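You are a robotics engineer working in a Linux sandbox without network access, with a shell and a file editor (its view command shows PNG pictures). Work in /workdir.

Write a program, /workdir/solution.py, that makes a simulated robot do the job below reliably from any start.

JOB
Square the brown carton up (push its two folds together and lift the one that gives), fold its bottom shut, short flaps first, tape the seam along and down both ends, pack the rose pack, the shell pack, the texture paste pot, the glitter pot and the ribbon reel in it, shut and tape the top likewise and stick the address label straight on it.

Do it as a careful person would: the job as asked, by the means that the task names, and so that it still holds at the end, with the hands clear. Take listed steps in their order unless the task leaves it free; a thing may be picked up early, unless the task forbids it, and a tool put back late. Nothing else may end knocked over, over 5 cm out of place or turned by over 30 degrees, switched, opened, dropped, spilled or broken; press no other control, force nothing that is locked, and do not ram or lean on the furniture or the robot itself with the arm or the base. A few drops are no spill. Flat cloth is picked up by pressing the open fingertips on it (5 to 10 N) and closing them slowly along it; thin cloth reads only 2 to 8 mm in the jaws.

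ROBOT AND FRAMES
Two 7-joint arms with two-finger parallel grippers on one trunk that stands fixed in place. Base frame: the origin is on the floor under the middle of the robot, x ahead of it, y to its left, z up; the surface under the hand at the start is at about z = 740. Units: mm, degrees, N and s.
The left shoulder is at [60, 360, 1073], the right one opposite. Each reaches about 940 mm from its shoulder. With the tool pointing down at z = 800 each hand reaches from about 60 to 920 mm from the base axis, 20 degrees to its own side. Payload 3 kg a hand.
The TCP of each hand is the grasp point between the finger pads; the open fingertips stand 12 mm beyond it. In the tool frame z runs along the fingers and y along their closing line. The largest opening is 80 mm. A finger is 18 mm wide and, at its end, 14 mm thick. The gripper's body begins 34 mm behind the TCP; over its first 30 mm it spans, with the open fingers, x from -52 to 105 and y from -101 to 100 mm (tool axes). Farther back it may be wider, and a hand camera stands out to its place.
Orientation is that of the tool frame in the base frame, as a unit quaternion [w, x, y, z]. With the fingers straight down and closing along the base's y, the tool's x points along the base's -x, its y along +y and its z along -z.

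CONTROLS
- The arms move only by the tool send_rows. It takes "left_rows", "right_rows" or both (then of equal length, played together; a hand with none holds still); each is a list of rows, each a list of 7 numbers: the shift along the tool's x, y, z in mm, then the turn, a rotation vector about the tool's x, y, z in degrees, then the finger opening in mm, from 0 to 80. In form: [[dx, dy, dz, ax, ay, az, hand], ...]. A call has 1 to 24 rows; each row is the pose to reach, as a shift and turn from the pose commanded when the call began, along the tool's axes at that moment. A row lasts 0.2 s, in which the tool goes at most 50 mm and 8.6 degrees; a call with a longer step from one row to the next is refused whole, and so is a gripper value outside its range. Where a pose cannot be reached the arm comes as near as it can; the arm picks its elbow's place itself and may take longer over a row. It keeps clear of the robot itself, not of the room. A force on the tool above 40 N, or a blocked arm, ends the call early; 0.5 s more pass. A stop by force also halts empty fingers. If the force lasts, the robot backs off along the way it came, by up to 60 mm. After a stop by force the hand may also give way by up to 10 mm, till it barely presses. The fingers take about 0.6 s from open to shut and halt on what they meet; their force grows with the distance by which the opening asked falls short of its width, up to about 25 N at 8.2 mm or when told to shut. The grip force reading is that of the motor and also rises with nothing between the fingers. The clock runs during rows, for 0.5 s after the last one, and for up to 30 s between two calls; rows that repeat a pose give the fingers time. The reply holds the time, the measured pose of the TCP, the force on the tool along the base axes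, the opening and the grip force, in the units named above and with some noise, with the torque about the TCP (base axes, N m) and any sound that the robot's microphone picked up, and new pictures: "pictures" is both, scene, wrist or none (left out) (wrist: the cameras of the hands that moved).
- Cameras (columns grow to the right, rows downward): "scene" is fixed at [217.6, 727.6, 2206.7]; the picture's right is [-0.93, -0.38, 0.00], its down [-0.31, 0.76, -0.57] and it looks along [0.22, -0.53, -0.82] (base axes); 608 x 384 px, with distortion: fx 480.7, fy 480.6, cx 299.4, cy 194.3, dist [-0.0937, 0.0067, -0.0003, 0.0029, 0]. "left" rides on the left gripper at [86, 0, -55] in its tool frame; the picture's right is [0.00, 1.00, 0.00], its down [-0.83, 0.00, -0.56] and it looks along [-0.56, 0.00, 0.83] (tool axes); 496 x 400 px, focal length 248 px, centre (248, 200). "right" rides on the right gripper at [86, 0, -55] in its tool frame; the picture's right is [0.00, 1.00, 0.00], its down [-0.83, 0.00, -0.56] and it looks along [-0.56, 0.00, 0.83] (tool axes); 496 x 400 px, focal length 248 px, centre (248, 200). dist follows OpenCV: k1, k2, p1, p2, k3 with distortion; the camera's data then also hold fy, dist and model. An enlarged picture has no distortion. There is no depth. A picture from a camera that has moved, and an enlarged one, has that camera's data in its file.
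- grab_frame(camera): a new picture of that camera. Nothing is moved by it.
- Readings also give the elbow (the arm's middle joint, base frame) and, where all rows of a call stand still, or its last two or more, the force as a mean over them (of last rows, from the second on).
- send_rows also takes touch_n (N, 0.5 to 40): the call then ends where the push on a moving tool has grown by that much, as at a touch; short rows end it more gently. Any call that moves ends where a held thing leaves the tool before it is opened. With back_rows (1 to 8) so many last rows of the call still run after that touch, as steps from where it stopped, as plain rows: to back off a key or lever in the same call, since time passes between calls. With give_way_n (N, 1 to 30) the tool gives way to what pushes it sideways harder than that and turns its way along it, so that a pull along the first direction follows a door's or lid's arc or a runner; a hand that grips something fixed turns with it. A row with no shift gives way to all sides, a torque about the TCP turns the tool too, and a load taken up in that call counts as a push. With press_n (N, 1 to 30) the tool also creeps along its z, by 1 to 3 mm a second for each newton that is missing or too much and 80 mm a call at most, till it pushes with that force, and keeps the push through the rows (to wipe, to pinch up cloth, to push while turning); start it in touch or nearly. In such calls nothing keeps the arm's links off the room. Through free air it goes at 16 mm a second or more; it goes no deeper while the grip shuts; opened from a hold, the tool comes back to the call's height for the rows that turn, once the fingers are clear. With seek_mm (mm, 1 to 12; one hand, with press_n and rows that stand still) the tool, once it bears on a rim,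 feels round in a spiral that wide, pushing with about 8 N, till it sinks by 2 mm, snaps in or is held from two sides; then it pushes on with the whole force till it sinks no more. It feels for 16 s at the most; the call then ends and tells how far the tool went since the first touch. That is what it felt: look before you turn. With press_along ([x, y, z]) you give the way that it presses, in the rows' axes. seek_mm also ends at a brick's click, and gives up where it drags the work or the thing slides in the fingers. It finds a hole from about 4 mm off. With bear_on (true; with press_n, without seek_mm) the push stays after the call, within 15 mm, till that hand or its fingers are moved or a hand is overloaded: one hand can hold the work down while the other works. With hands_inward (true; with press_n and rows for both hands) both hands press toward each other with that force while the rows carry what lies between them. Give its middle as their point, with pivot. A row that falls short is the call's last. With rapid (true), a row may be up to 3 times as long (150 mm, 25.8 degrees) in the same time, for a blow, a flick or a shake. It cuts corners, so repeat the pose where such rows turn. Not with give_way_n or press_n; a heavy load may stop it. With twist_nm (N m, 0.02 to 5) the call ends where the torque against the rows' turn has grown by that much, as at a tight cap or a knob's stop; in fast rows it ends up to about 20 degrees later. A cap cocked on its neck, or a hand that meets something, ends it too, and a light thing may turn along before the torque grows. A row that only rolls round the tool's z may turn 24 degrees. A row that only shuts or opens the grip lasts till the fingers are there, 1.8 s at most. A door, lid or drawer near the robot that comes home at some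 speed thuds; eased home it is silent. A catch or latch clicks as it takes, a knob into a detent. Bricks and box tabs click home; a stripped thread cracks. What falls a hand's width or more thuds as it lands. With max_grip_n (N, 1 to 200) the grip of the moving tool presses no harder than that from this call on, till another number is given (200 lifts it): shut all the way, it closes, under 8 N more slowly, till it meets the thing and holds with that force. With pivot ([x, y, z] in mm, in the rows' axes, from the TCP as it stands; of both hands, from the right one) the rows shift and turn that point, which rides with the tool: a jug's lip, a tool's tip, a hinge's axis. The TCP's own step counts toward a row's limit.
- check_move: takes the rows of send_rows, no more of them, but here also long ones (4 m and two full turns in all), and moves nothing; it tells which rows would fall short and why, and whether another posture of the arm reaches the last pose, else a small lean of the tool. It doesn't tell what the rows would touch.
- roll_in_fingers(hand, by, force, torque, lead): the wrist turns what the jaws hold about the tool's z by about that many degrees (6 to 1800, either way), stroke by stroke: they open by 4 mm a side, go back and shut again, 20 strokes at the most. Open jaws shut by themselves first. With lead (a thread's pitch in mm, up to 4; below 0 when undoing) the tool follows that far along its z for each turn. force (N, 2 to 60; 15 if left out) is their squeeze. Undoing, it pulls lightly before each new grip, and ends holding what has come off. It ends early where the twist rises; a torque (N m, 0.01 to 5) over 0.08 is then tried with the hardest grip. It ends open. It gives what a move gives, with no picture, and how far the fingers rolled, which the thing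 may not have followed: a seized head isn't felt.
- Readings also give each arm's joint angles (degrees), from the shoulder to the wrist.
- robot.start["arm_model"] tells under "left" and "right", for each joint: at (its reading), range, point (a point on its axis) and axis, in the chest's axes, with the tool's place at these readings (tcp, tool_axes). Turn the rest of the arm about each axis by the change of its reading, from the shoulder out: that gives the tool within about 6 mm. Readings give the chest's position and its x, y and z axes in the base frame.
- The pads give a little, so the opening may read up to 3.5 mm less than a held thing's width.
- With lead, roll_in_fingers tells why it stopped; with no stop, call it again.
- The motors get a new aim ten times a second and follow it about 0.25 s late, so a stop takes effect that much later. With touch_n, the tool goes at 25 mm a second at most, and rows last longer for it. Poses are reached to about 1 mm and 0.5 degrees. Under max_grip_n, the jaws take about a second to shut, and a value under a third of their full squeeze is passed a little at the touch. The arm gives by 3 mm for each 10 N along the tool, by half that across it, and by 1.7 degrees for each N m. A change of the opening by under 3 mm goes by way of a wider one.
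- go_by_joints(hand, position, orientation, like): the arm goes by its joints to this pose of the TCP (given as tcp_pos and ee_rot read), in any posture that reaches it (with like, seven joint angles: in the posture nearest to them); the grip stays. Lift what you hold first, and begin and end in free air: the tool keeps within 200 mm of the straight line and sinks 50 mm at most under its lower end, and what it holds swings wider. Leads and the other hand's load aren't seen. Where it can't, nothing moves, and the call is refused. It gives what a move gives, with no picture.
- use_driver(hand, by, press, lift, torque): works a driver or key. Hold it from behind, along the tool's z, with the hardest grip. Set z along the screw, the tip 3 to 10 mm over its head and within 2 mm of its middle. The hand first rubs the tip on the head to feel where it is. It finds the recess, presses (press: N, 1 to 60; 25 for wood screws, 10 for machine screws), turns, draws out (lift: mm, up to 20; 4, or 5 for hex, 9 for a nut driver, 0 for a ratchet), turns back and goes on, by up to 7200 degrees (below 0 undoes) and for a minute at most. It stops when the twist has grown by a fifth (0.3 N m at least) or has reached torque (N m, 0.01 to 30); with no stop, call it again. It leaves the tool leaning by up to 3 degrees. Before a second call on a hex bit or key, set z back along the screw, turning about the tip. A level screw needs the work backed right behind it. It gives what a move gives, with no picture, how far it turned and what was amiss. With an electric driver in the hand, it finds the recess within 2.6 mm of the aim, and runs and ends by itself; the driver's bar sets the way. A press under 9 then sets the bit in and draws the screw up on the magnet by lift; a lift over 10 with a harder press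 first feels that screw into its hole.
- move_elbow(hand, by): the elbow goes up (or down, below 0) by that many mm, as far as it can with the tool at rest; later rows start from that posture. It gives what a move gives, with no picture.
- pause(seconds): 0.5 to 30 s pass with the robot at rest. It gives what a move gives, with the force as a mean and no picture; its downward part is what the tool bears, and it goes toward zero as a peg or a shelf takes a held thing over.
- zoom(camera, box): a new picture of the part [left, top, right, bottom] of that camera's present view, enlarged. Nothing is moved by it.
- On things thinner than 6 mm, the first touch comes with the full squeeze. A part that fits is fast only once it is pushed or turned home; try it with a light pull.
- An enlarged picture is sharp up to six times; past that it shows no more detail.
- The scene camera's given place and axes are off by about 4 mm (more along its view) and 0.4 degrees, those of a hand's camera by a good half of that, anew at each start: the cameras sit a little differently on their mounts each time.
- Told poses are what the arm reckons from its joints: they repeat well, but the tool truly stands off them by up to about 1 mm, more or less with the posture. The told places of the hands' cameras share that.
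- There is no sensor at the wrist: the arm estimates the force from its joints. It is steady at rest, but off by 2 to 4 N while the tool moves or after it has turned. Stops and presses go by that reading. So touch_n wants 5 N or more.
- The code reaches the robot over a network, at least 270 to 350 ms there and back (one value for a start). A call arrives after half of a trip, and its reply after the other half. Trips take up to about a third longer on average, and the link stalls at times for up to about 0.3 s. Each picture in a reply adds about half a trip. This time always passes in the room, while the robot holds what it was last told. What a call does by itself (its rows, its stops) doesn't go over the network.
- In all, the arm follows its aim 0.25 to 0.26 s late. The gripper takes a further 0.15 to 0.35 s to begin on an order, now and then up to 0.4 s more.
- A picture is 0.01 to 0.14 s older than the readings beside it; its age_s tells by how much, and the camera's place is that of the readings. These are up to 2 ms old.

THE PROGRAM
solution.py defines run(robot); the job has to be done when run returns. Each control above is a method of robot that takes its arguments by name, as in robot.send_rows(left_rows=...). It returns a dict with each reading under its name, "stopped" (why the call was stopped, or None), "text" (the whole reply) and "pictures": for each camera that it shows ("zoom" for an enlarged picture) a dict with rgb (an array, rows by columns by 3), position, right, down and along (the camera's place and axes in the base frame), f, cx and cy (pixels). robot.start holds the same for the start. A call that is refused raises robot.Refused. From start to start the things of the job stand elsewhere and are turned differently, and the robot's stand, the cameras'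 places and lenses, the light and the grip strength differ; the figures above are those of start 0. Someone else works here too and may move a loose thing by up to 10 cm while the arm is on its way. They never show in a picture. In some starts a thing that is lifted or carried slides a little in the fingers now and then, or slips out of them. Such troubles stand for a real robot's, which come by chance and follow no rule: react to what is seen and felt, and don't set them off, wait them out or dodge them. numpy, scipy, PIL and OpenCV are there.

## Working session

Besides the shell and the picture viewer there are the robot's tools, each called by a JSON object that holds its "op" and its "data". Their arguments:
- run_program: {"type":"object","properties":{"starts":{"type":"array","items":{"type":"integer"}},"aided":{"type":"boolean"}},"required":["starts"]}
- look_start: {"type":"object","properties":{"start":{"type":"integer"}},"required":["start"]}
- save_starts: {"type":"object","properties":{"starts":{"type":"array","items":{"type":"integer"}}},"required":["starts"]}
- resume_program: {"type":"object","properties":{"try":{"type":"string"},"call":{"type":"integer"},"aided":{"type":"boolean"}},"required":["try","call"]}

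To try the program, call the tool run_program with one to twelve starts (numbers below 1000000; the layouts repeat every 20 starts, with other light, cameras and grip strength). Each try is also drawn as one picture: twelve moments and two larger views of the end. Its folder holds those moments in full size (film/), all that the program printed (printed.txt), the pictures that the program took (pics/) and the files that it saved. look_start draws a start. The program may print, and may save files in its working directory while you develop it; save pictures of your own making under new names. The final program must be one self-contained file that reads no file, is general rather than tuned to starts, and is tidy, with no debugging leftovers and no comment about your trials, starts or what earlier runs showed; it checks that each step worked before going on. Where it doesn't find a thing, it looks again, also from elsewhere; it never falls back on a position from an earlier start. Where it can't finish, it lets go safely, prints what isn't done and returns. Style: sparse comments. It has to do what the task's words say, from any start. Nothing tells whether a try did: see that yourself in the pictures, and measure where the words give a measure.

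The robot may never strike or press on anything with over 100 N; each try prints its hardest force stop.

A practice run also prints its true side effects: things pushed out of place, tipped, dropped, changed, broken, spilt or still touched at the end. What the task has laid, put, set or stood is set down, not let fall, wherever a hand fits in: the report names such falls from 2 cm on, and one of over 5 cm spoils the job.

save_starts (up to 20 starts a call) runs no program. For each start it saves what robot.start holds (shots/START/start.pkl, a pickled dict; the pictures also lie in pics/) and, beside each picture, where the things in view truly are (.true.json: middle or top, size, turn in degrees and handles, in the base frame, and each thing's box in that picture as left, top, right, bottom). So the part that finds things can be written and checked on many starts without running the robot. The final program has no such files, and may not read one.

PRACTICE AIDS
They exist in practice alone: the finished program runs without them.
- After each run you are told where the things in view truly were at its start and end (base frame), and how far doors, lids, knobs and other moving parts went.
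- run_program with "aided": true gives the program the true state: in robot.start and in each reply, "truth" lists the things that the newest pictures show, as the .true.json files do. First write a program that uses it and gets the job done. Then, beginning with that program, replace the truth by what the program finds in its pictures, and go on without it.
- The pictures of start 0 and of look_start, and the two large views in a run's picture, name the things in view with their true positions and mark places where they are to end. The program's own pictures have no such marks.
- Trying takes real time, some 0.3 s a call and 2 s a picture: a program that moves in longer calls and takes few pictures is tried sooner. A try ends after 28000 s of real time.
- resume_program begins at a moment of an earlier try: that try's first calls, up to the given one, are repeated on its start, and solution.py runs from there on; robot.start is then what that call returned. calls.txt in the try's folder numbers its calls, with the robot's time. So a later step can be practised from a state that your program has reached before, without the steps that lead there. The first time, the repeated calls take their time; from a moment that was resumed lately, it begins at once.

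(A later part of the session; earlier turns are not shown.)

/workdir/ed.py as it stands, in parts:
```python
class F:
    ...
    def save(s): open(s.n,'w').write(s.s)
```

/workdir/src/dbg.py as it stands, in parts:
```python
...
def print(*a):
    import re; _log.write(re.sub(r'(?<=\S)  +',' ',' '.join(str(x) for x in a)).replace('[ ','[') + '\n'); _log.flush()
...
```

View /workdir/w/a.png

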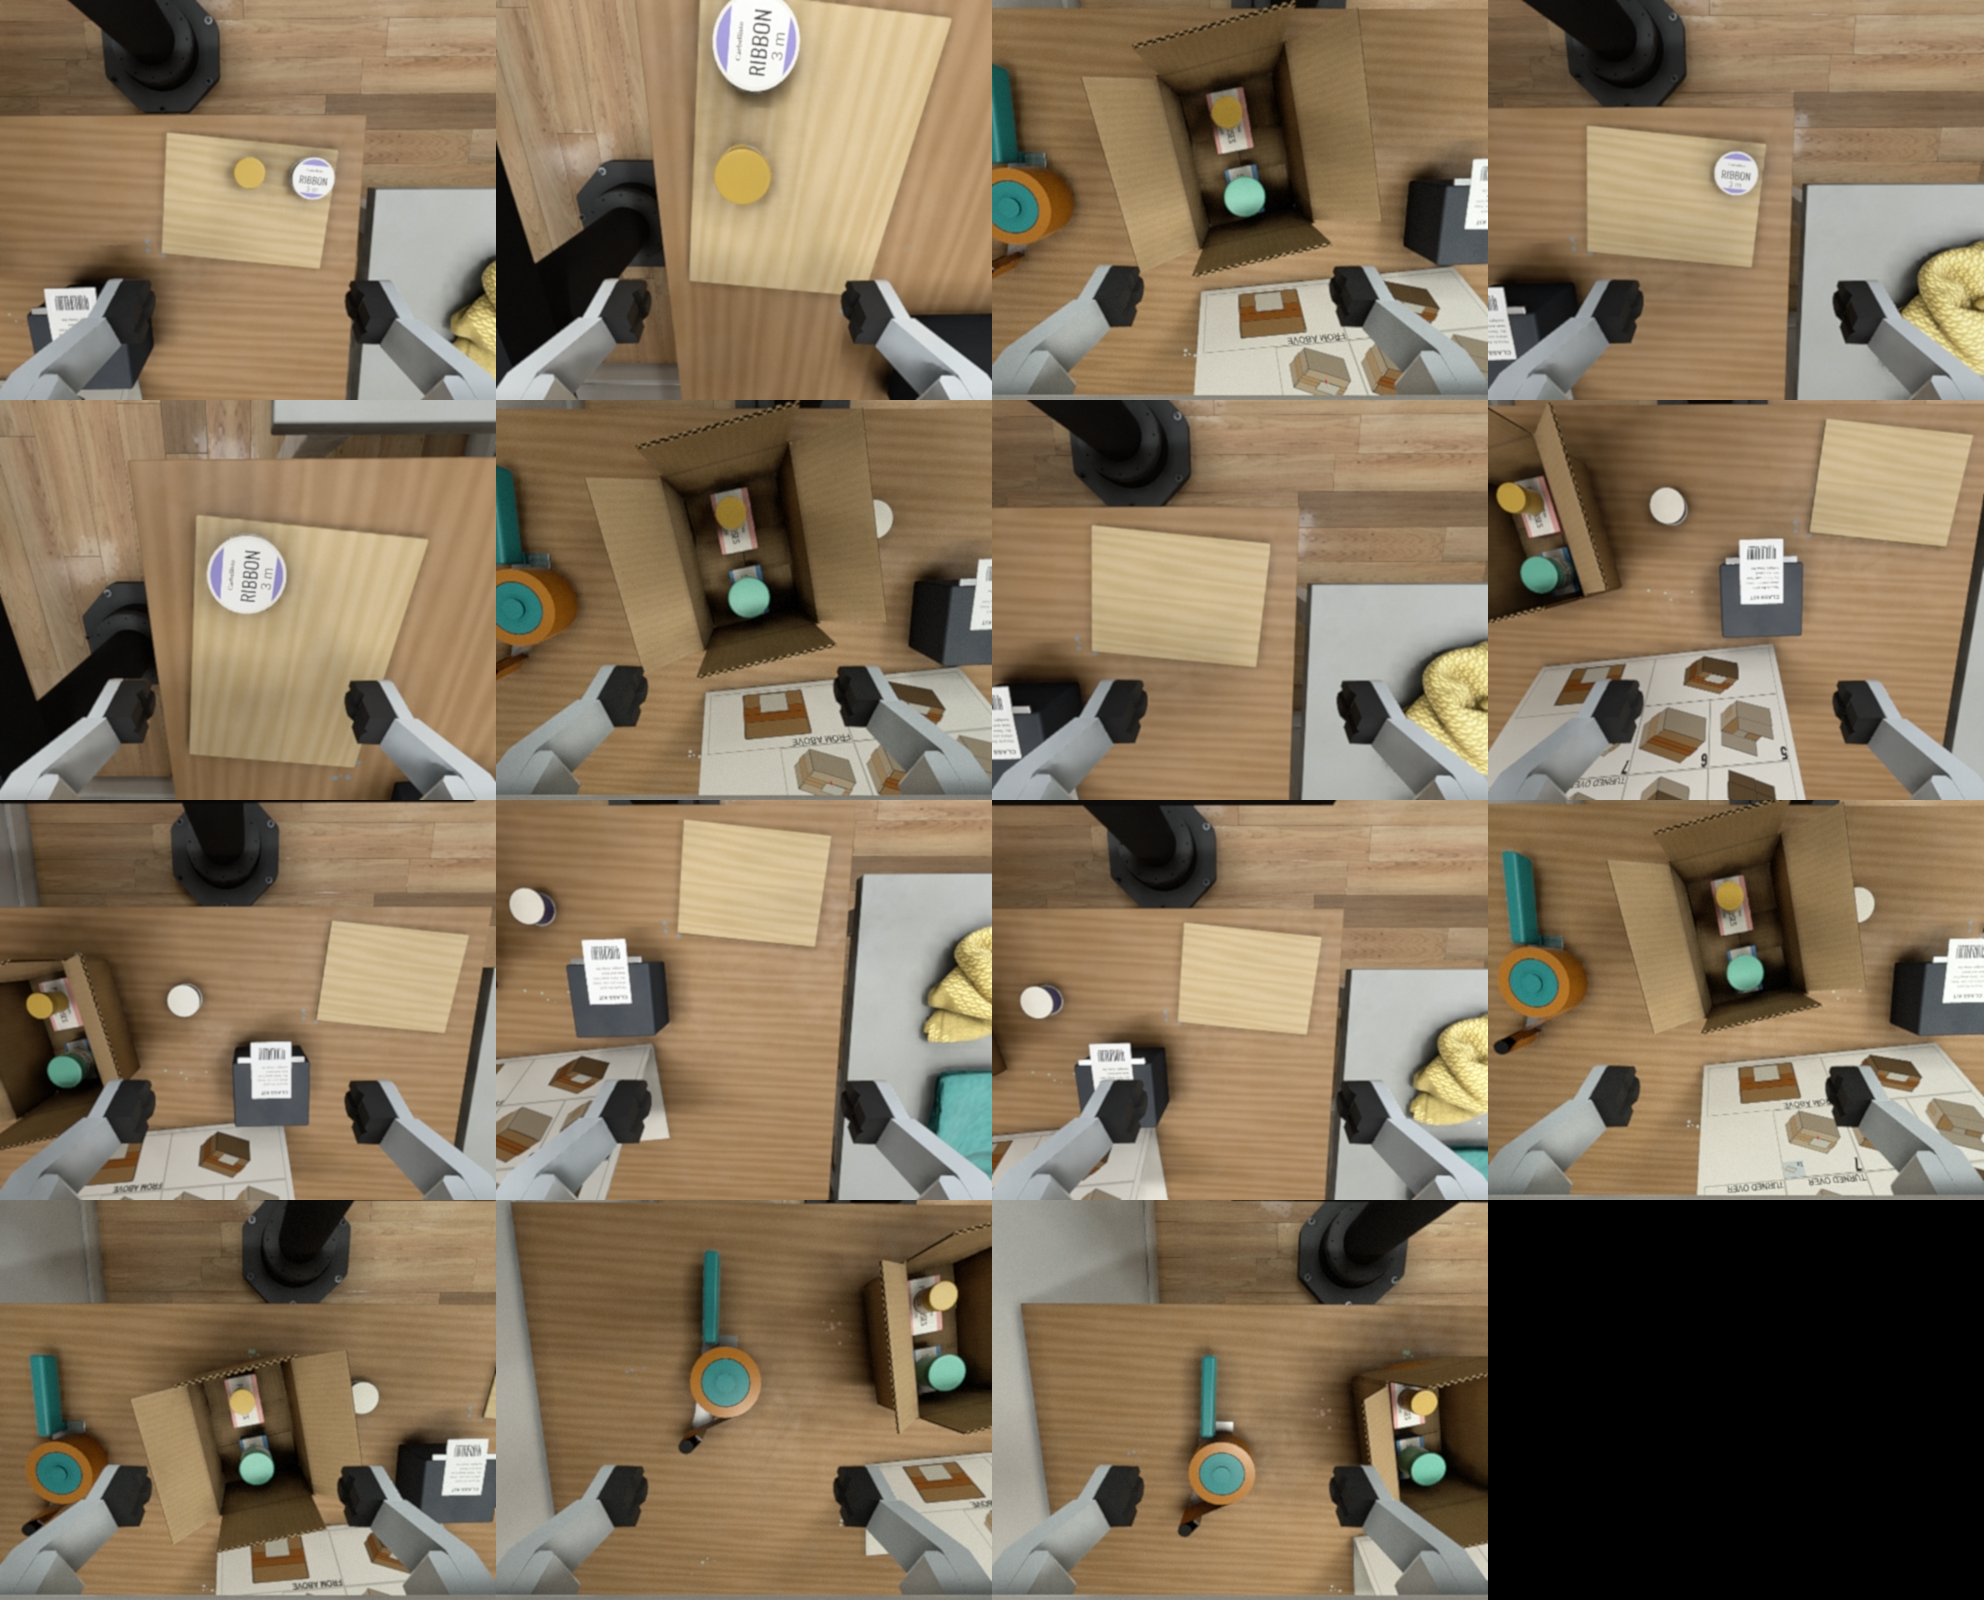

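```bash
cd /workdir; grep -n "" runs/093_start336/calls.txt | sed -n '195,330p' | cut -d: -f2- | cut -c1-200 | awk '{printf "%s | ", $0} END{print ""}'; python3 - <<E
from PIL import Image
import numpy as np
d='runs/093_start336/pics/'
import os
fs=sorted(f for f in os.listdir(d) if f.endswith('.png'))
print(fs)
fs=[f for f in fs if f[:3]>='215'][:20]
print(fs)
ims=[np.array(Image.open(d+f).convert('RGB')) for f in fs]
ims+=[ims[0]*0]*(-len(ims)%4)
Image.fromarray(np.vstack([np.hstack(ims[i:i+4]) for i in range(0,len(ims),4)])).save('w/a.png')
E
```

```text
195 507.2 s send_rows | 196 510.4 s send_rows | 197 513.2 s send_rows | 198 513.6 s grab_frame | 199 517.0 s send_rows | 200 518.7 s send_rows | 201 519.1 s grab_frame | 202 522.7 s send_rows | 203 523.1 s grab_frame | 204 527.7 s send_rows | 205 528.2 s grab_frame | 206 532.8 s go_by_joints | 207 533.2 s grab_frame | 208 536.8 s send_rows | 209 538.7 s send_rows | 210 539.1 s grab_frame | 211 542.6 s send_rows | 212 543.0 s grab_frame | 213 548.0 s send_rows | 214 548.5 s grab_frame | 215 554.3 s go_by_joints | 216 560.2 s send_rows | 217 561.3 s send_rows | 218 564.6 s send_rows | 219 567.1 s send_rows | 220 568.3 s send_rows | 221 570.5 s send_rows | 222 574.4 s go_by_joints | 223 577.3 s send_rows | 224 577.8 s grab_frame | 225 580.7 s send_rows | 226 582.6 s send_rows | 227 583.1 s grab_frame | 228 586.6 s send_rows | 229 587.0 s grab_frame | 230 592.1 s send_rows | 231 592.4 s grab_frame | 232 597.2 s go_by_joints | 233 597.6 s grab_frame | 234 601.1 s send_rows | 235 603.0 s send_rows | 236 603.4 s grab_frame | 237 607.0 s send_rows | 238 607.5 s grab_frame | 239 612.4 s send_rows | 240 612.8 s grab_frame | 241 618.8 s go_by_joints | 242 623.9 s go_by_joints | 243 625.6 s send_rows | 244 626.1 s grab_frame | 245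 628.2 s send_rows | 246 633.3 s go_by_joints | 247 636.0 s send_rows | 248 636.5 s grab_frame | 249 639.9 s send_rows | 250 641.9 s send_rows | 251 642.3 s grab_frame | 252 646.0 s send_rows | 253 646.4 s grab_frame | 254 651.4 s send_rows | 255 651.7 s grab_frame | 256 656.3 s go_by_joints | 257 656.7 s grab_frame | 258 659.7 s send_rows | 259 661.5 s send_rows | 260 661.9 s grab_frame | 261 665.6 s send_rows | 262 666.0 s grab_frame | 263 670.9 s send_rows | 264 671.3 s grab_frame | 265 677.0 s go_by_joints | 266 680.4 s go_by_joints | 267 683.6 s send_rows | 268 686.0 s send_rows | 269 687.2 s send_rows | 270 689.5 s send_rows | 271 693.3 s go_by_joints | 272 696.3 s send_rows | 273 696.7 s grab_frame | 274 699.9 s send_rows | 275 701.9 s send_rows | 276 702.2 s grab_frame | 277 706.4 s send_rows | 278 706.7 s grab_frame | 279 711.2 s send_rows | 280 711.6 s grab_frame | 281 716.0 s go_by_joints | 282 716.5 s grab_frame | 283 722.2 s send_rows | 284 724.0 s send_rows | 285 724.4 s grab_frame | 286 726.6 s send_rows | 287 728.5 s send_rows | 288 730.6 s send_rows | 289 734.3 s send_rows | 290 737.4 s send_rows | 291 737.8 s grab_frame | 292 739.6 s send_rows | 293 742.8 s send_rows | 294 745.6 s send_rows | 295 746.0 s grab_frame | 296 749.3 s send_rows | 297 751.2 s send_rows | 298 751.5 s grab_frame | 299 755.1 s send_rows | 300 755.5 s grab_frame | 301 759.8 s send_rows | 302 760.2 s grab_frame | 303 764.3 s go_by_joints | 304 764.6 s grab_frame | 305 768.5 s send_rows | 306 770.4 s send_rows | 307 770.7 s grab_frame | 308 774.9 s send_rows | 309 775.3 s grab_frame | 310 779.9 s send_rows | 311 780.2 s grab_frame | 312 785.5 s go_by_joints | 313 791.3 s send_rows | 314 792.4 s send_rows | 315 795.7 s send_rows | 316 798.1 s send_rows | 317 799.4 s send_rows | 318 801.6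 s send_rows | 319 807.3 s send_rows | 320 808.4 s send_rows | 321 811.3 s send_rows | 322 811.7 s grab_frame | 323 814.7 s send_rows | 324 816.7 s send_rows | 325 817.1 s grab_frame | 326 820.6 s send_rows | 327 821.0 s grab_frame | 328 825.3 s send_rows | 329 825.7 s grab_frame | 330 830.4 s go_by_joints | 
['000_left.png', '000_right.png', '000_scene.png', '002_right.png', '004_left.png', '006_right.png', '010_right.png', '021_right.png', '031_right.png', '064_right.png', '079_right.png', '089_right.png', '100_right.png', '110_right.png', '128_right.png', '132_right.png', '142_right.png', '168_right.png', '170_right.png', '173_right.png', '176_right.png', '189_right.png', '201_right.png', '212_right.png', '217_left.png', '222_right.png', '236_right.png', '241_left.png', '244_left.png', '246_left.png', '248_left.png', '250_left.png', '253_left.png', '256_left.png', '258_left.png', '269_left.png', '272_left.png', '274_left.png', '276_left.png', '278_left.png', '281_left.png', '284_left.png', '286_left.png', '290_right.png', '294_left.png', '298_left.png', '300_left.png', '302_left.png', '304_left.png', '307_left.png', '309_left.png', '311_left.png', '321_left.png', '324_left.png', '326_left.png', '328_left.png', '331_left.png', '334_left.png', '340_right.png', '344_left.png', '347_left.png', '350_left.png', '352_left.png', '354_left.png', '357_left.png', '359_left.png', '361_left.png', '373_left.png', '376_left.png', '378_left.png', '380_left.png', '382_left.png', '386_left.png', '392_right.png']
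['217_left.png', '222_right.png', '236_right.png', '241_left.png', '244_left.png', '246_left.png', '248_left.png', '250_left.png', '253_left.png', '256_left.png', '258_left.png', '269_left.png', '272_left.png', '274_left.png', '276_left.png', '278_left.png', '281_left.png', '284_left.png', '286_left.png', '290_right.png']
```

View /workdir/w/a.png

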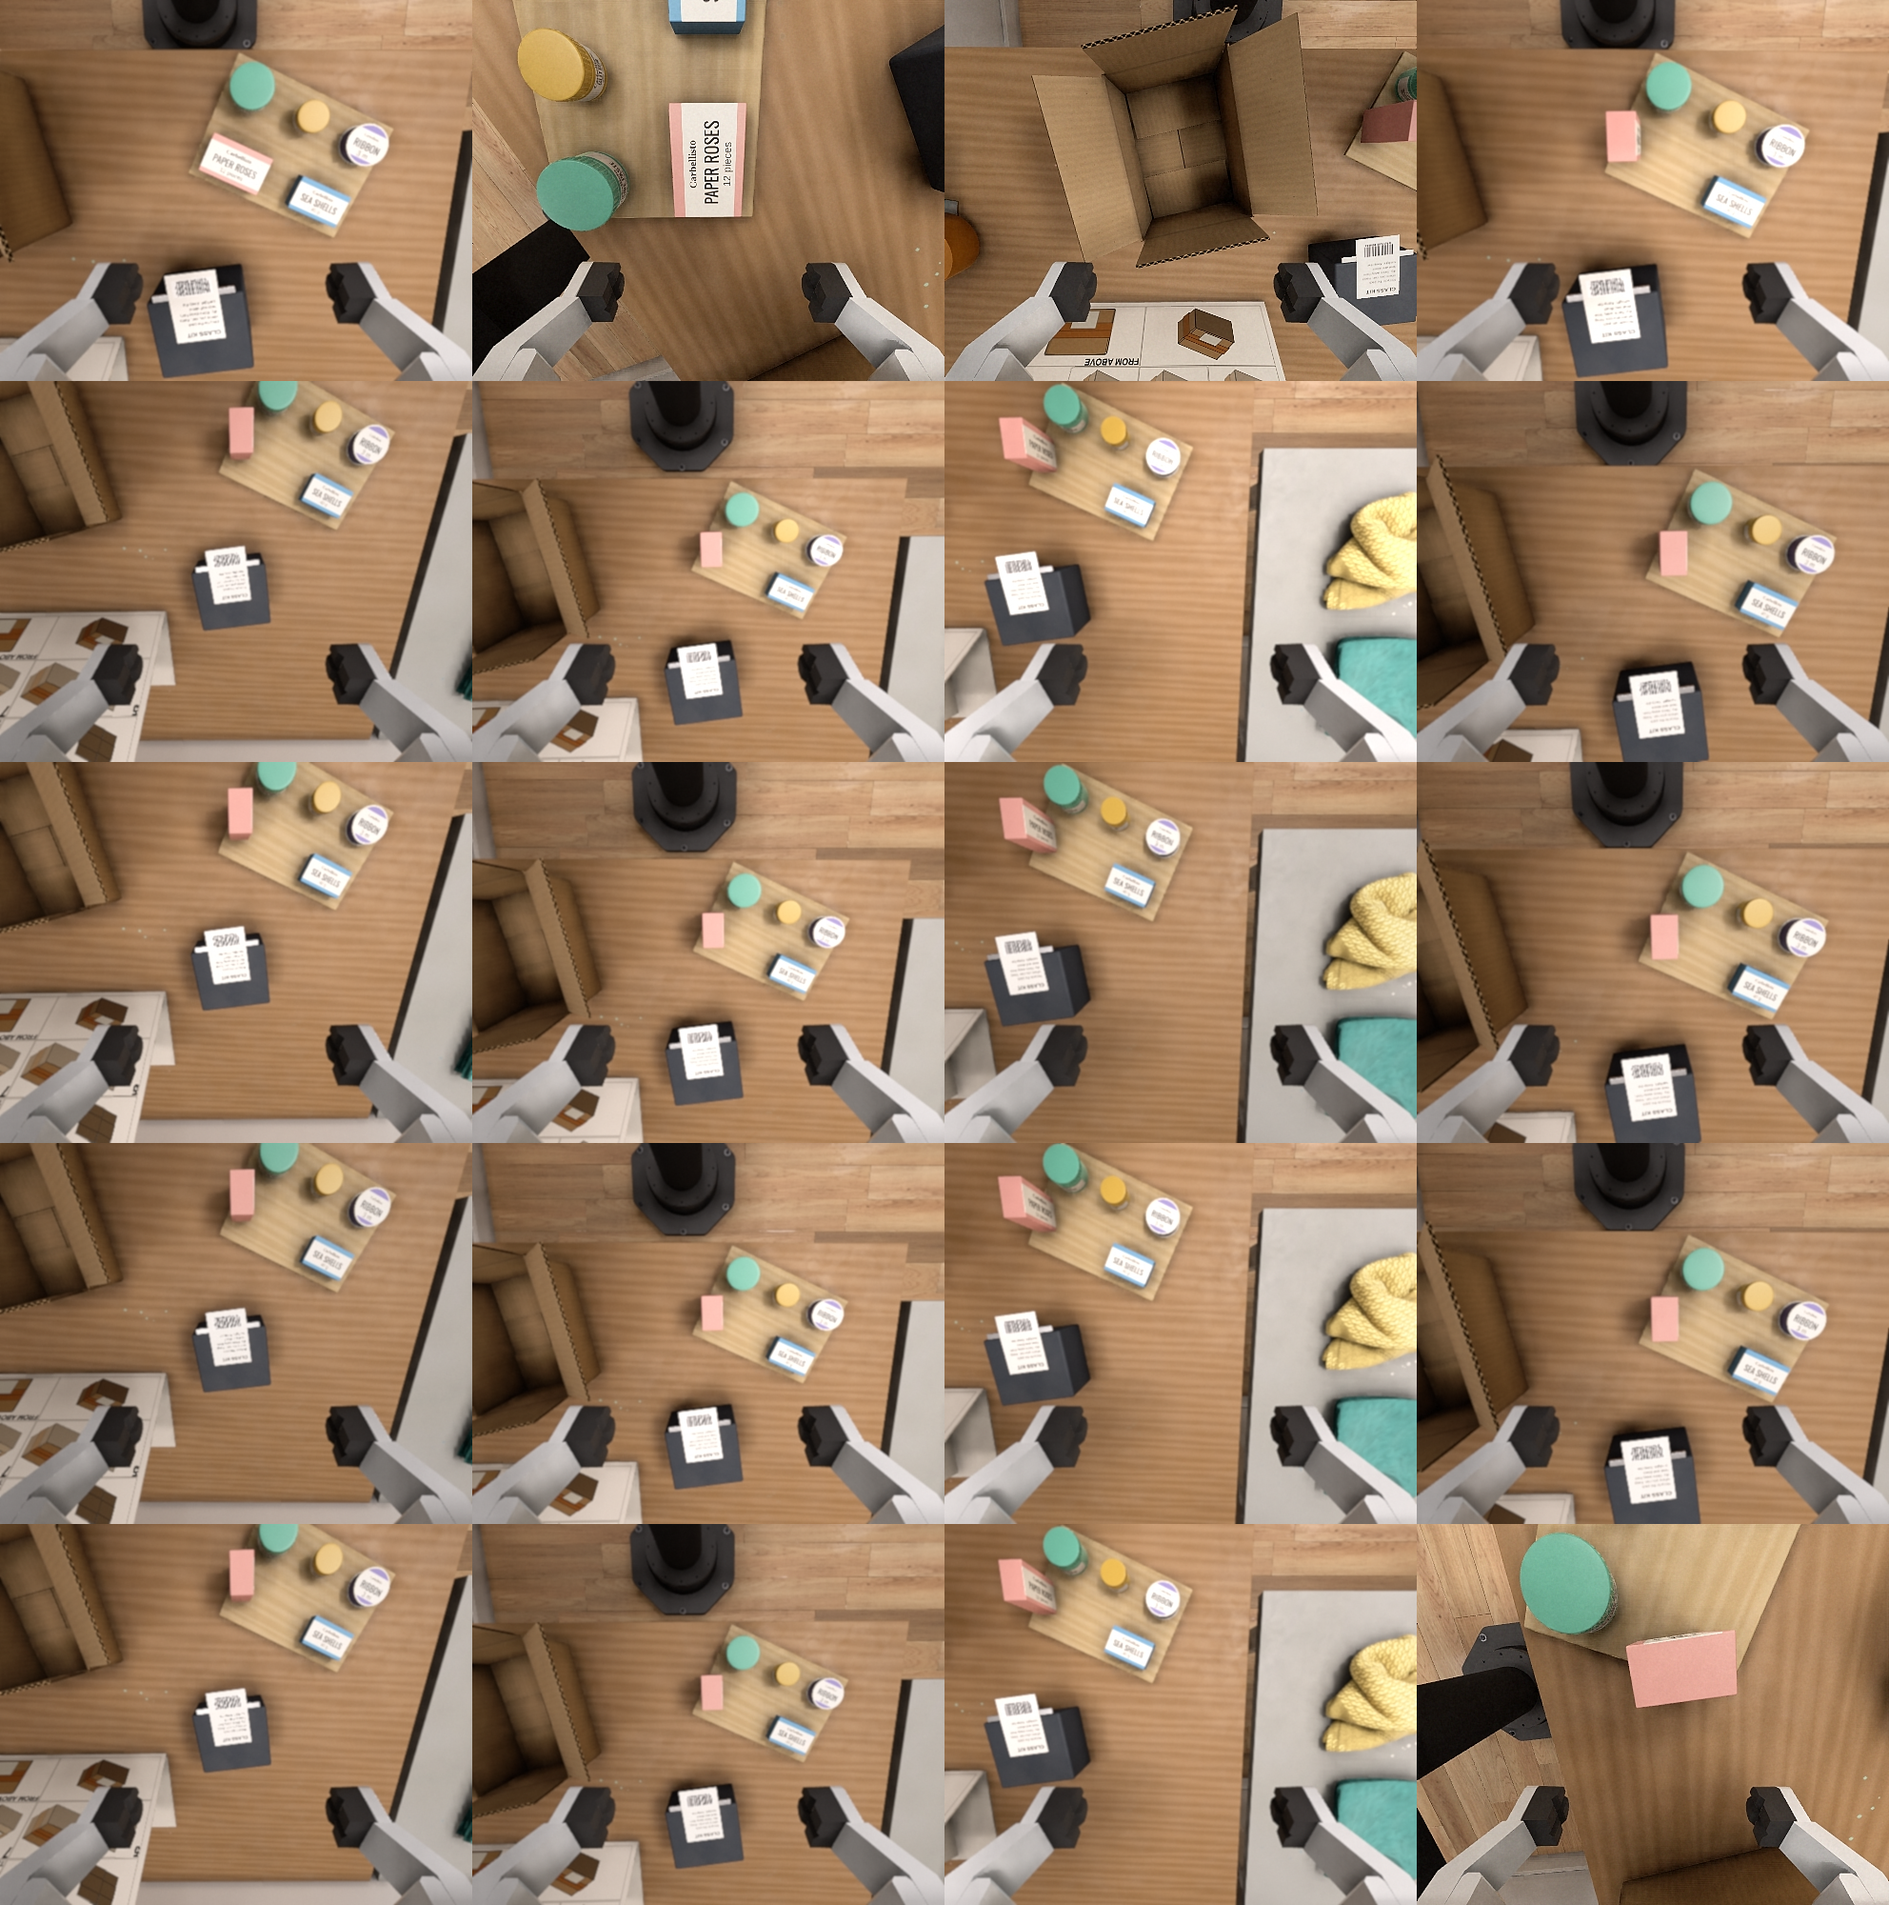

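```bash
cd /workdir; sed -n '160,197p' runs/093_start336/calls.txt| awk '{printf "%s | ", $0} END{print ""}'; ls runs/093_start336; ls runs/093_start336/film; cat w/hang.py; cat src/spy.py; sed -n 150,215p src/job.py
```

```text
160 423.9 s send_rows | 161 428.2 s send_rows | 162 428.6 s grab_frame | 163 433.6 s send_rows | 164 437.1 s send_rows | 165 439.0 s send_rows | 166 443.1 s send_rows | 167 445.8 s send_rows | 168 446.9 s send_rows | 169 450.4 s send_rows | 170 451.8 s send_rows | 171 455.9 s send_rows | 172 456.2 s grab_frame | 173 458.0 s send_rows | 174 461.1 s send_rows | 175 463.8 s send_rows | 176 464.1 s grab_frame | 177 467.6 s send_rows | 178 470.3 s send_rows | 179 475.4 s go_by_joints | 180 477.1 s send_rows | 181 477.6 s grab_frame | 182 480.2 s send_rows | 183 482.3 s send_rows | 184 483.4 s send_rows | 185 485.4 s send_rows | 186 487.4 s send_rows | 187 489.7 s send_rows | 188 492.4 s send_rows | 189 494.0 s send_rows | 190 495.9 s send_rows | 191 497.2 s send_rows | 192 502.1 s go_by_joints | 193 505.2 s send_rows | 194 505.6 s grab_frame | 195 507.2 s send_rows | 196 510.4 s send_rows | 197 513.2 s send_rows | 
calls.txt
film
film.png
pics
printed.txt
solution.py
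00_0s.png
01_39s.png
02_64s.png
03_104s.png
04_159s.png
05_201s.png
06_278s.png
07_351s.png
08_485s.png
09_677s.png
10_755s.png
11_857s.png
def run(robot):
    A=Spy(robot); A.step='x'; h=min(HANDS,key=A.width); A.grip[h]=0
    def say():
        A.picture(h); p,R=A.pose(h); print(h,p,A.width(h),A.last[h+'_grip_force'])
        for x in A.rep['truth']:
            if x['name']=='rose pack': print(x['centre'],x['tilt'],x['foot_top_z'],R.T@(x['centre']-p))
    p,R=A.pose(h); A.box=Place((0,0),azimuth(R[:,0]),TABLE); A.box=Place(p-A.berth('rose pack',45)[0],A.box.deg,TABLE); print(A.box.mid,A.box.deg)
    A.taken_at[h]=p,R
    old=A.lay_down
    def ld(*a): say(); old(*a); say()
    A.lay_down=ld
    mv=A.move; n=[0]
    def move(*a,**k):
        n[0]+=1
        if n[0]>2: return mv(*a,**k)
    A.move=move; A.stow(h,'rose pack'); say()

import traceback
NAMES='survey slide square stand fold1 tape1 flip spread rose shell paste glitter reel lift fold2 tape2 label'.split()
_gih=gun_in_hand
def gun_in_hand(shot,p,R):
    r=_gih(shot,p,R); x=T(Spy.me.rep,'teal tape gun'); print('    in hand',r,x and (R.T@(x['centre']-p),x['tilt']),'grip',Spy.me.last['right_grip_force']); return r
class Link:
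    def __init__(s,robot):
        s.r=robot; s.Refused=robot.Refused; s.start=dict(robot.start); s.n=0
        if 'arm_model' not in s.start: s.start.update(ARM0)
    def __getattr__(s,k):
        def f(**a):
            r=getattr(s.r,k)(**a); s.n+=1
            if k in('send_rows','go_by_joints','move_elbow'):
                st=[x for x in traceback.extract_stack()[:-1] if x.name not in('play','path','move','steps','run','<module>','_run_code','_run_module_as_main')]
                t='%d t%.0f %s'%(s.n,r['time'],'/'.join(x.name for x in st[-3:])+':%d'%st[-1].lineno if st else '')+(' JUMP' if k!='send_rows' else '')
                u=''
                for h in HANDS:
                    if h+'_rows' in a or a.get('hand')==h:
                        t+=' | %s %s F%s w%.1f'%(h[0],np.round(r[h+'_tcp_pos']).astype(int),np.round(r.get(h+'_mean force',r[h+'_force'])).astype(int),r[h+'_grip_width'])
                        q=np.array(r[h+'_joint angles']); w=Spy.me.chain[h].forward(q[None])[2][0,4,2]-TABLE; u+=' %s%s%d%s'%(h[0],q.round().astype(int),w,' LOW'*int(w<150))
                t+=' ##'+u
                print('  .',t.replace(' ##',' '+' '.join(l for l in r['text'].split('\n') if l.startswith('heard'))+'##')); note(r)
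            return r
        return f
class Spy(Packer):
    count=0
    def __init__(self,robot):
        super().__init__(Link(robot)); self.where={}; Spy.me=self
    def picture(self,h):
        self.rep=self.robot.grab_frame(camera=h); p=self.rep['pictures'][h]; self.count+=1
        st=[x.name for x in traceback.extract_stack()[:-1] if x.name not in('steps','run','<module>','_run_code','_run_module_as_main','shot','peer')]
        pickle.dump(dict(p,truth=self.rep.get('truth'),lens=self.lens[h],wood=self.wood[h],opening=self.width(h),hand=h,step=self.step,by=st,poses={k:self.pose(k) for k in HANDS},near=getattr(self,'box',None) and self.box.__dict__),open('p%02d.pkl'%self.count,'wb'))
        print('  p%d'%self.count,h,'/'.join(st))
        for x in self.rep.get('truth') or []:
            if x['name'] in list(GOODS)+[LABEL,'teal tape gun','order board','label feeder','carton leaflet']:
                c=np.array(x['centre']); o=self.where.get(x['name'])
                if o is not None and np.linalg.norm(c-o)>4: print('    moved',x['name'],o,'->',c,x['yaw'],x['tilt'],x['foot_top_z'])
                self.where[x['name']]=c
        return p
    def see_flat(self):
        r=super().see_flat(); tell(self.rep,'flat',r); return r
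    def see_box(self,*a,**k):
        r=super().see_box(*a,**k); tell(self.rep,'f%.2f'%r.fit,r); return r
    def spy(self,tag,name=None):
        r=zoomat(self,'right',self.box.at(0,33,115),150,name) if name else self.robot.grab_frame(camera='left')
        x=T(r,LABEL)
        if x: print('   ',tag,x['centre'],x['yaw'],x['tilt'],x['foot_top_z'])
    def mark(self,name):
        print('==',name,'t=%.1f'%self.last['time'])
        d={k:(('P',v.mid.tolist(),float(v.deg),float(v.skew)) if isinstance(v,Place) else v) for k,v in self.__dict__.items() if k in ('lens','wood','box','gun','packed','station','grip')}
        d['things']={k:(v.mid.tolist(),float(v.deg)) for k,v in self.things.items()}
        d['front']=self.bench.front
        pickle.dump(d,open('st_%s.pkl'%name,'wb'))
    def restore(self,b):
        d=pickle.loads(b); self.bench=Bench.__new__(Bench); self.bench.front=d.pop('front')
        self.things={k:Place(m,g,m[2]) for k,(m,g) in d.pop('things',{}).items()}
        for k,v in d.items(): setattr(self,k,Place(v[1],v[2],v[1][2]) if isinstance(v,tuple) else v)
        self.box.skew=d['box'][3]; self.step='x'
def steps(A,a='survey',b='label'):
    for name,(_,f,*k) in list(zip(NAMES,A.steps()))[NAMES.index(a):NAMES.index(b)+1]:
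        A.step=name
        try: f(*k)
        except Exception as e:
            print('FAILED',name,repr(e),'/'.join('%s:%d'%(x.name,x.lineno) for x in traceback.extract_tb(e.__traceback__)[1:]))
            for c in ('scene','left','right'): tell(snap(A,c,'f0'+c))
            return False
        A.mark(name)
    return True
    def see_box(self, sides, ends=None, size=(206, 152, 14)):
        """Finds the carton from above; sides and ends are the heights of its outline."""
        for height, within in ((240, 110), (240, 110), (330, 200), (240, 110), (240, 110)):
            self.view = self.peer('right', self.box.at(z=sides + height))
            box = find_box(self.view, self.box, within, size, sides, ends or (sides, sides))
            last, self.box = self.box, box or self.box
            if last.near(box, 35):
                return box
        raise Stuck('the carton does not look as it should')

    def choose_bed(self):
        """Where both hands fit beside the flat carton's folds, with its bottom flaps toward the robot."""
        need = FLAT + field(-292, -172, -24, 24) + field(-250, -172, -105, 105) + field(172, 245, -20, 20)
        spots, best = self.bench.spots(82, 450), (-np.inf,)
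        for deg in range(-100, -79, 5):
            worth = (np.minimum(self.bench.clear(spots, deg, need), 28) - 0.4 * abs(deg + 90)
                     - 0.06 * np.linalg.norm(spots - (530, -290), axis=1))
            best = max(best, (worth.max(), deg, np.argmax(worth)))
        return Place(spots[best[2]], best[1], TABLE)

    def slide_flat(self):
        goal, spots = self.choose_bed(), self.bench.spots(82, 450)
        for _ in range(7):
            flat = self.see_flat()
            by = wrap(goal.deg - flat.deg)
            if abs(by) < 4 and np.linalg.norm(goal.mid - flat.mid) < 12:
                return
            by, parts = np.clip(by + 3 * np.sign(by), -110, 110), np.linspace(0.2, 1, 5)
            room = np.min([self.bench.clear(mids, deg, FLAT) for t in parts for mids, deg in (
                (flat.mid[:2] + (spots - flat.mid[:2]) * t, flat.deg + 0.1 * by * t), (spots, flat.deg + by * (0.1 + 0.8 * t)),
                (spots + (goal.mid[:2] - spots) * t, flat.deg + by * (0.9 + 0.1 * t)))], axis=0)
            via = spots[np.argmax(np.minimum(room, 25) - 0.03 * np.linalg.norm(spots - (flat.mid + goal.mid)[:2] / 2, axis=1))]

            def on(mid, part, z):
                return touch(Place(mid, flat.deg + by * part, TABLE).at(15, 0, z), heading(180 + by * (part - 0.5)), 0, 80)

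            self.ready('right', [on(flat.mid, 0, 90), on(flat.mid, 0, 8), on(via, 0.5, 8), on(goal.mid, 1, 8)])
            self.move('right', *on(flat.mid, 0, 20))
            self.move('right', *on(flat.mid, 0, -2), touch_n=7)
            z = self.pos('right')[2] - TABLE - 12 - 2
            self.path({'right': [on(flat.mid, 0, z), on(via, 0.1, z), on(via, 0.9, z), on(goal.mid, 1, z)]}, speed=80, spin=25)
            self.move('right', *on(goal.mid, 1, 60))
        raise Stuck('the flat carton does not slide into place')

    def pry(self, flat, first):
        """Pushes the folds together, lifts the right one and bends the carton so far over that it springs back square."""
        def stop(tilt, z, back=0):
            return touch(flat.at(-177 - back - 18 * cos(tilt), 0, z), -flat.a, tilt, 24)

        def swing(deg):
            return 140 * (flat.a * cos(deg) + Z * sin(deg))

        def hook(deg, a, z=0):
            opening = np.interp(deg, (48, 77), (70, 40))
            return flat.at(20 + a, 0, 7.7 + z) + swing(deg) - R @ vec(0, np.sign(R[:, 1] @ flat.a) * opening / 2, 12), R, opening

        R = tool(-Z * cos(12) - flat.a * sin(12), -flat.b)
        degs = [first] + [deg for deg in (4, 12, 28, 45, 62, 77) if deg > first]
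        squeezes, tilts = np.interp(degs, (4, 12, 25, 45, 77), (20.5, 18.5, 11.5, 5.5, 3)), np.interp(degs, (28, 72), (2, 26))
        tilt = 2 + 0.45 * first
        self.ready('right', [hook(first, 22, 100), hook(first, 22), hook(130, 0)])
        self.ready('left', [stop(tilt, 110 + first), stop(tilt, 0), stop(26, 0)])
        self.path({'left': [stop(tilt, 60), stop(tilt, 10)], 'right': [hook(first, 22, 50), hook(first, 22)]}, speed=100)
        self.move('left', *stop(tilt, -6), touch_n=7, speed=12)
        floor = self.pos('left')[2] - stop(tilt, 0)[0][2] + 0.6
        self.move('left', *stop(tilt, floor))
```

```bash
cd /workdir; cp src/job.py w/job_b.py; cp src/see.py w/see_b.py; cat ed.py; cat w/evg.py; cat st.sh; cat w/full.py; sed -n 1,60p src/dbg.py | cut -c1-220
```

```text
class F:
    def __init__(s,n): s.n='/workdir/src/%s.py'%n; s.s=open(s.n).read()
    def rep(s,a,b):
        assert s.s.count(a)>=1,a
        s.s=s.s.replace(a,b); s.save(); return s
    def cut(s,a,b,new):
        i=s.s.index(a); j=s.s.index(b,i+1) if b else len(s.s)
        s.s=s.s[:i]+new+s.s[j:]; s.save(); return s
    def add(s,new): s.s+=new; s.save(); return s
    def save(s): open(s.n,'w').write(s.s)
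from offv import *
import glob,collections,multiprocessing as mp,warnings,os
warnings.simplefilter('ignore'); cv2.setNumThreads(1); np.set_printoptions(precision=2)
def one(f):
    p=load(f)
    if not p.get('truth') or p.get('wood') is None or not({'hunt','feel'}&set(p.get('by',[]))): return []
    sh,p=pshot(f[5:-4]); box=Place(p['near']['mid'],p['near']['deg'],TABLE); out=[]
    T={x['name']:x for x in p['truth']}
    for n in GOODS:
        x=T.get(n); feel='feel' in p['by']
        if feel and p['step'] not in n: continue
        up=x and x['tilt']<5 and x['foot_top_z'][0]<747 and np.linalg.norm(box.mid[:2]-x['centre'][:2])>130
        top=x and vec(*x['centre'][:2],x['foot_top_z'][1])
        if feel and not up: continue
        r=find_good(sh,n,top,120,box) if feel else find_good(sh,n,vec(*sh.eye[:2],TABLE+6+GOODS[n][3]),420,box)
        if up and (feel or np.linalg.norm(sh.eye[:2]-top[:2])<200 and in_sight(sh,top,box)):
            ring=sh.at(top+np.dstack([*np.mgrid[-45:46:15,-45:46:15],np.zeros((7,7))]))
            if not feel and not np.isfinite(ring).all(): continue
            c=np.nanmedian(sh.at(top+np.dstack([*np.mgrid[-8:9,-8:9],np.zeros((17,17))])).reshape(-1,3),axis=0)
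            out.append((f[5:-4],n,'feel' if feel else 'hunt',r and np.linalg.norm((r.mid-top)[:2]),c))
        elif r and (not x or np.linalg.norm((r.mid-top)[:2])>30): out.append((f[5:-4],n,'false',0,r.mid))
        if not feel and not r and FALL:
            r=find_fallen(sh,n,box)
            if r and (not x or np.linalg.norm((r.mid-top)[:2])>30 or up): out.append((f[5:-4],n,'falsefallen',0,r.mid))
    return out
def report(fall=False):
    global FALL; FALL=fall
    with mp.Pool(2) as P: R=sum(P.map(one,sorted(glob.glob('runs/0[6-9]*/p*.pkl')+glob.glob('runs/1*/p*.pkl'))),[])
    by=collections.defaultdict(list)
    for r in R: by[r[1:3]].append(r)
    for k,v in sorted(by.items()):
        e=[r[3] for r in v if r[3] is not None]; print(k,len(v),'missed',len(v)-len(e),'err',np.percentile(e,[50,95,100]))
    pickle.dump(R,open('w/evg.pkl','wb')); return R
#!/bin/bash
# usage: st.sh run mark ; prints STATE=... and tells the call number
python3 - $1 $2 <<'P'
import sys,re
d='runs/'+sys.argv[1]; print('STATE=%r'%open(d+'/st_%s.pkl'%sys.argv[2],'rb').read())
t=float(re.search(r'== %s t=([\d.]+)'%sys.argv[2],open(d+'/log.txt').read()).group(1))
print('call',[l.split()[0] for l in open(d+'/calls.txt') if l[0].isdigit() and float(l.split()[1])<=t+.35][-1],file=sys.stderr)
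P
def run(robot):
    A=Spy(robot)
    if steps(A): A.clear_hands()

from PIL import Image
import pickle
np.set_printoptions(precision=1, suppress=True, linewidth=200)
def show(A, tag='', hands=HANDS, q=False):
    s = tag + ' t=%.0f' % A.last['time']
    for h in hands:
        s += ' | %s p%s F%s w%.1f' % (h[0], A.pos(h), A.force(h), A.width(h))
        if q: s += ' q%s' % A.joints(h).round().astype(int)
    print(s)
def truth(rep, pat=''):
    t = rep.get('truth')
    if isinstance(t, dict): t = t.get('things', t)
    for x in (t or []):
        if isinstance(x, dict) and pat in x['name']:
            print('   ', {k: v for k, v in x.items() if k not in ('box', 'moves', 'shut_open')})
import sys
_log = open('log.txt', 'w')
def print(*a):
    import re; _log.write(re.sub(r'(?<=\S)  +',' ',' '.join(str(x) for x in a)).replace('[ ','[') + '\n'); _log.flush()
def campose(eye, target, up):
    along=unit(target-eye); right=unit(np.cross(along,up)); down=np.cross(along,right)
    C=np.column_stack([right,down,along]); Ct=np.column_stack([[0,1,0],[-0.827,0,-0.562],[-0.562,0,0.827]])
    R=Rot.from_matrix(C@Ct.T).as_matrix()
    return eye-R@vec(86,0,-55),R
def dproj(pic,P):
    d=np.asarray(P,float)-np.array(pic['position'])
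    z=d@np.array(pic['along'])
    return np.array([pic['cx']+pic['f']*(d@np.array(pic['right']))/z, pic['cy']+pic['f']*(d@np.array(pic['down']))/z]),z
def keep(pic,name):
    Image.fromarray(np.asarray(pic['rgb'])).save(name+'.png'); pickle.dump(pic,open(name+'.pkl','wb'))
def zoomat(A,cam,P,size,name):
    if cam=='scene': pic=A.scene0; W,H=608,384
    else:
        p,R=A.pose(cam); W,H=496,400
        pic=dict(position=p+R@vec(86,0,-55),right=R@Y,down=R@vec(-0.827,0,-0.562),along=R@vec(-0.562,0,0.827),f=248,cx=248,cy=200)
    (u,v),z=dproj(pic,P); hh=min(size/2*pic['f']/z,H/2); hw=hh*W/H
    u=np.clip(u,hw,W-hw); v=np.clip(v,hh,H-hh)
    r=A.robot.zoom(camera=cam,box=[int(u-hw),int(v-hh),int(u+hw),int(v+hh)])
    keep(r['pictures']['zoom'],name); return r
def snap(A,cam,name):
    r=A.robot.grab_frame(camera=cam); keep(r['pictures'][cam],name)
    if cam=='scene': A.scene0=r['pictures'][cam]
    return r
_std=('left_still pressing','time','stops so far','left_tcp','left_ee','left_force','left_mean','left_wrist','left_grip','left_joint','left_elbow','right_tcp','right_ee','right_force','right_mean','right_wrist','right_gr
def note(rep):
    for l in rep['text'].split('\n'):
        if l and not l.startswith(_std) and 'by as much as was asked' not in l and not l.startswith('heard'): print('   note:',l.replace('the force on the tool changed by as much as was asked','touch').replace("; the com
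def angles(rep):
    t=rep.get('truth') or []
    s=' '.join('%s=%.0f'%(''.join(w[0] if w!='back' else 'k' for w in x['name'].split()[2:]),x['now']) for x in sorted(t,key=lambda x:x['name'][::-1]) if 'now' in x)
    for x in t:
        if x['name'] in('brown carton','brown carton inside'): s+=' | %s %s y%s t%s'%(x['name'][6:],x.get('centre',x.get('top')),x['yaw'],x.get('tilt'))
    print('   ',s)
def T(rep,name):
    for x in rep.get('truth') or []:
        if x['name']==name or x['name']=='brown carton '+name: return x
def wall(rep):
    for n in ('left wall','right wall'):
        if T(rep,n): return T(rep,n)['now']
```

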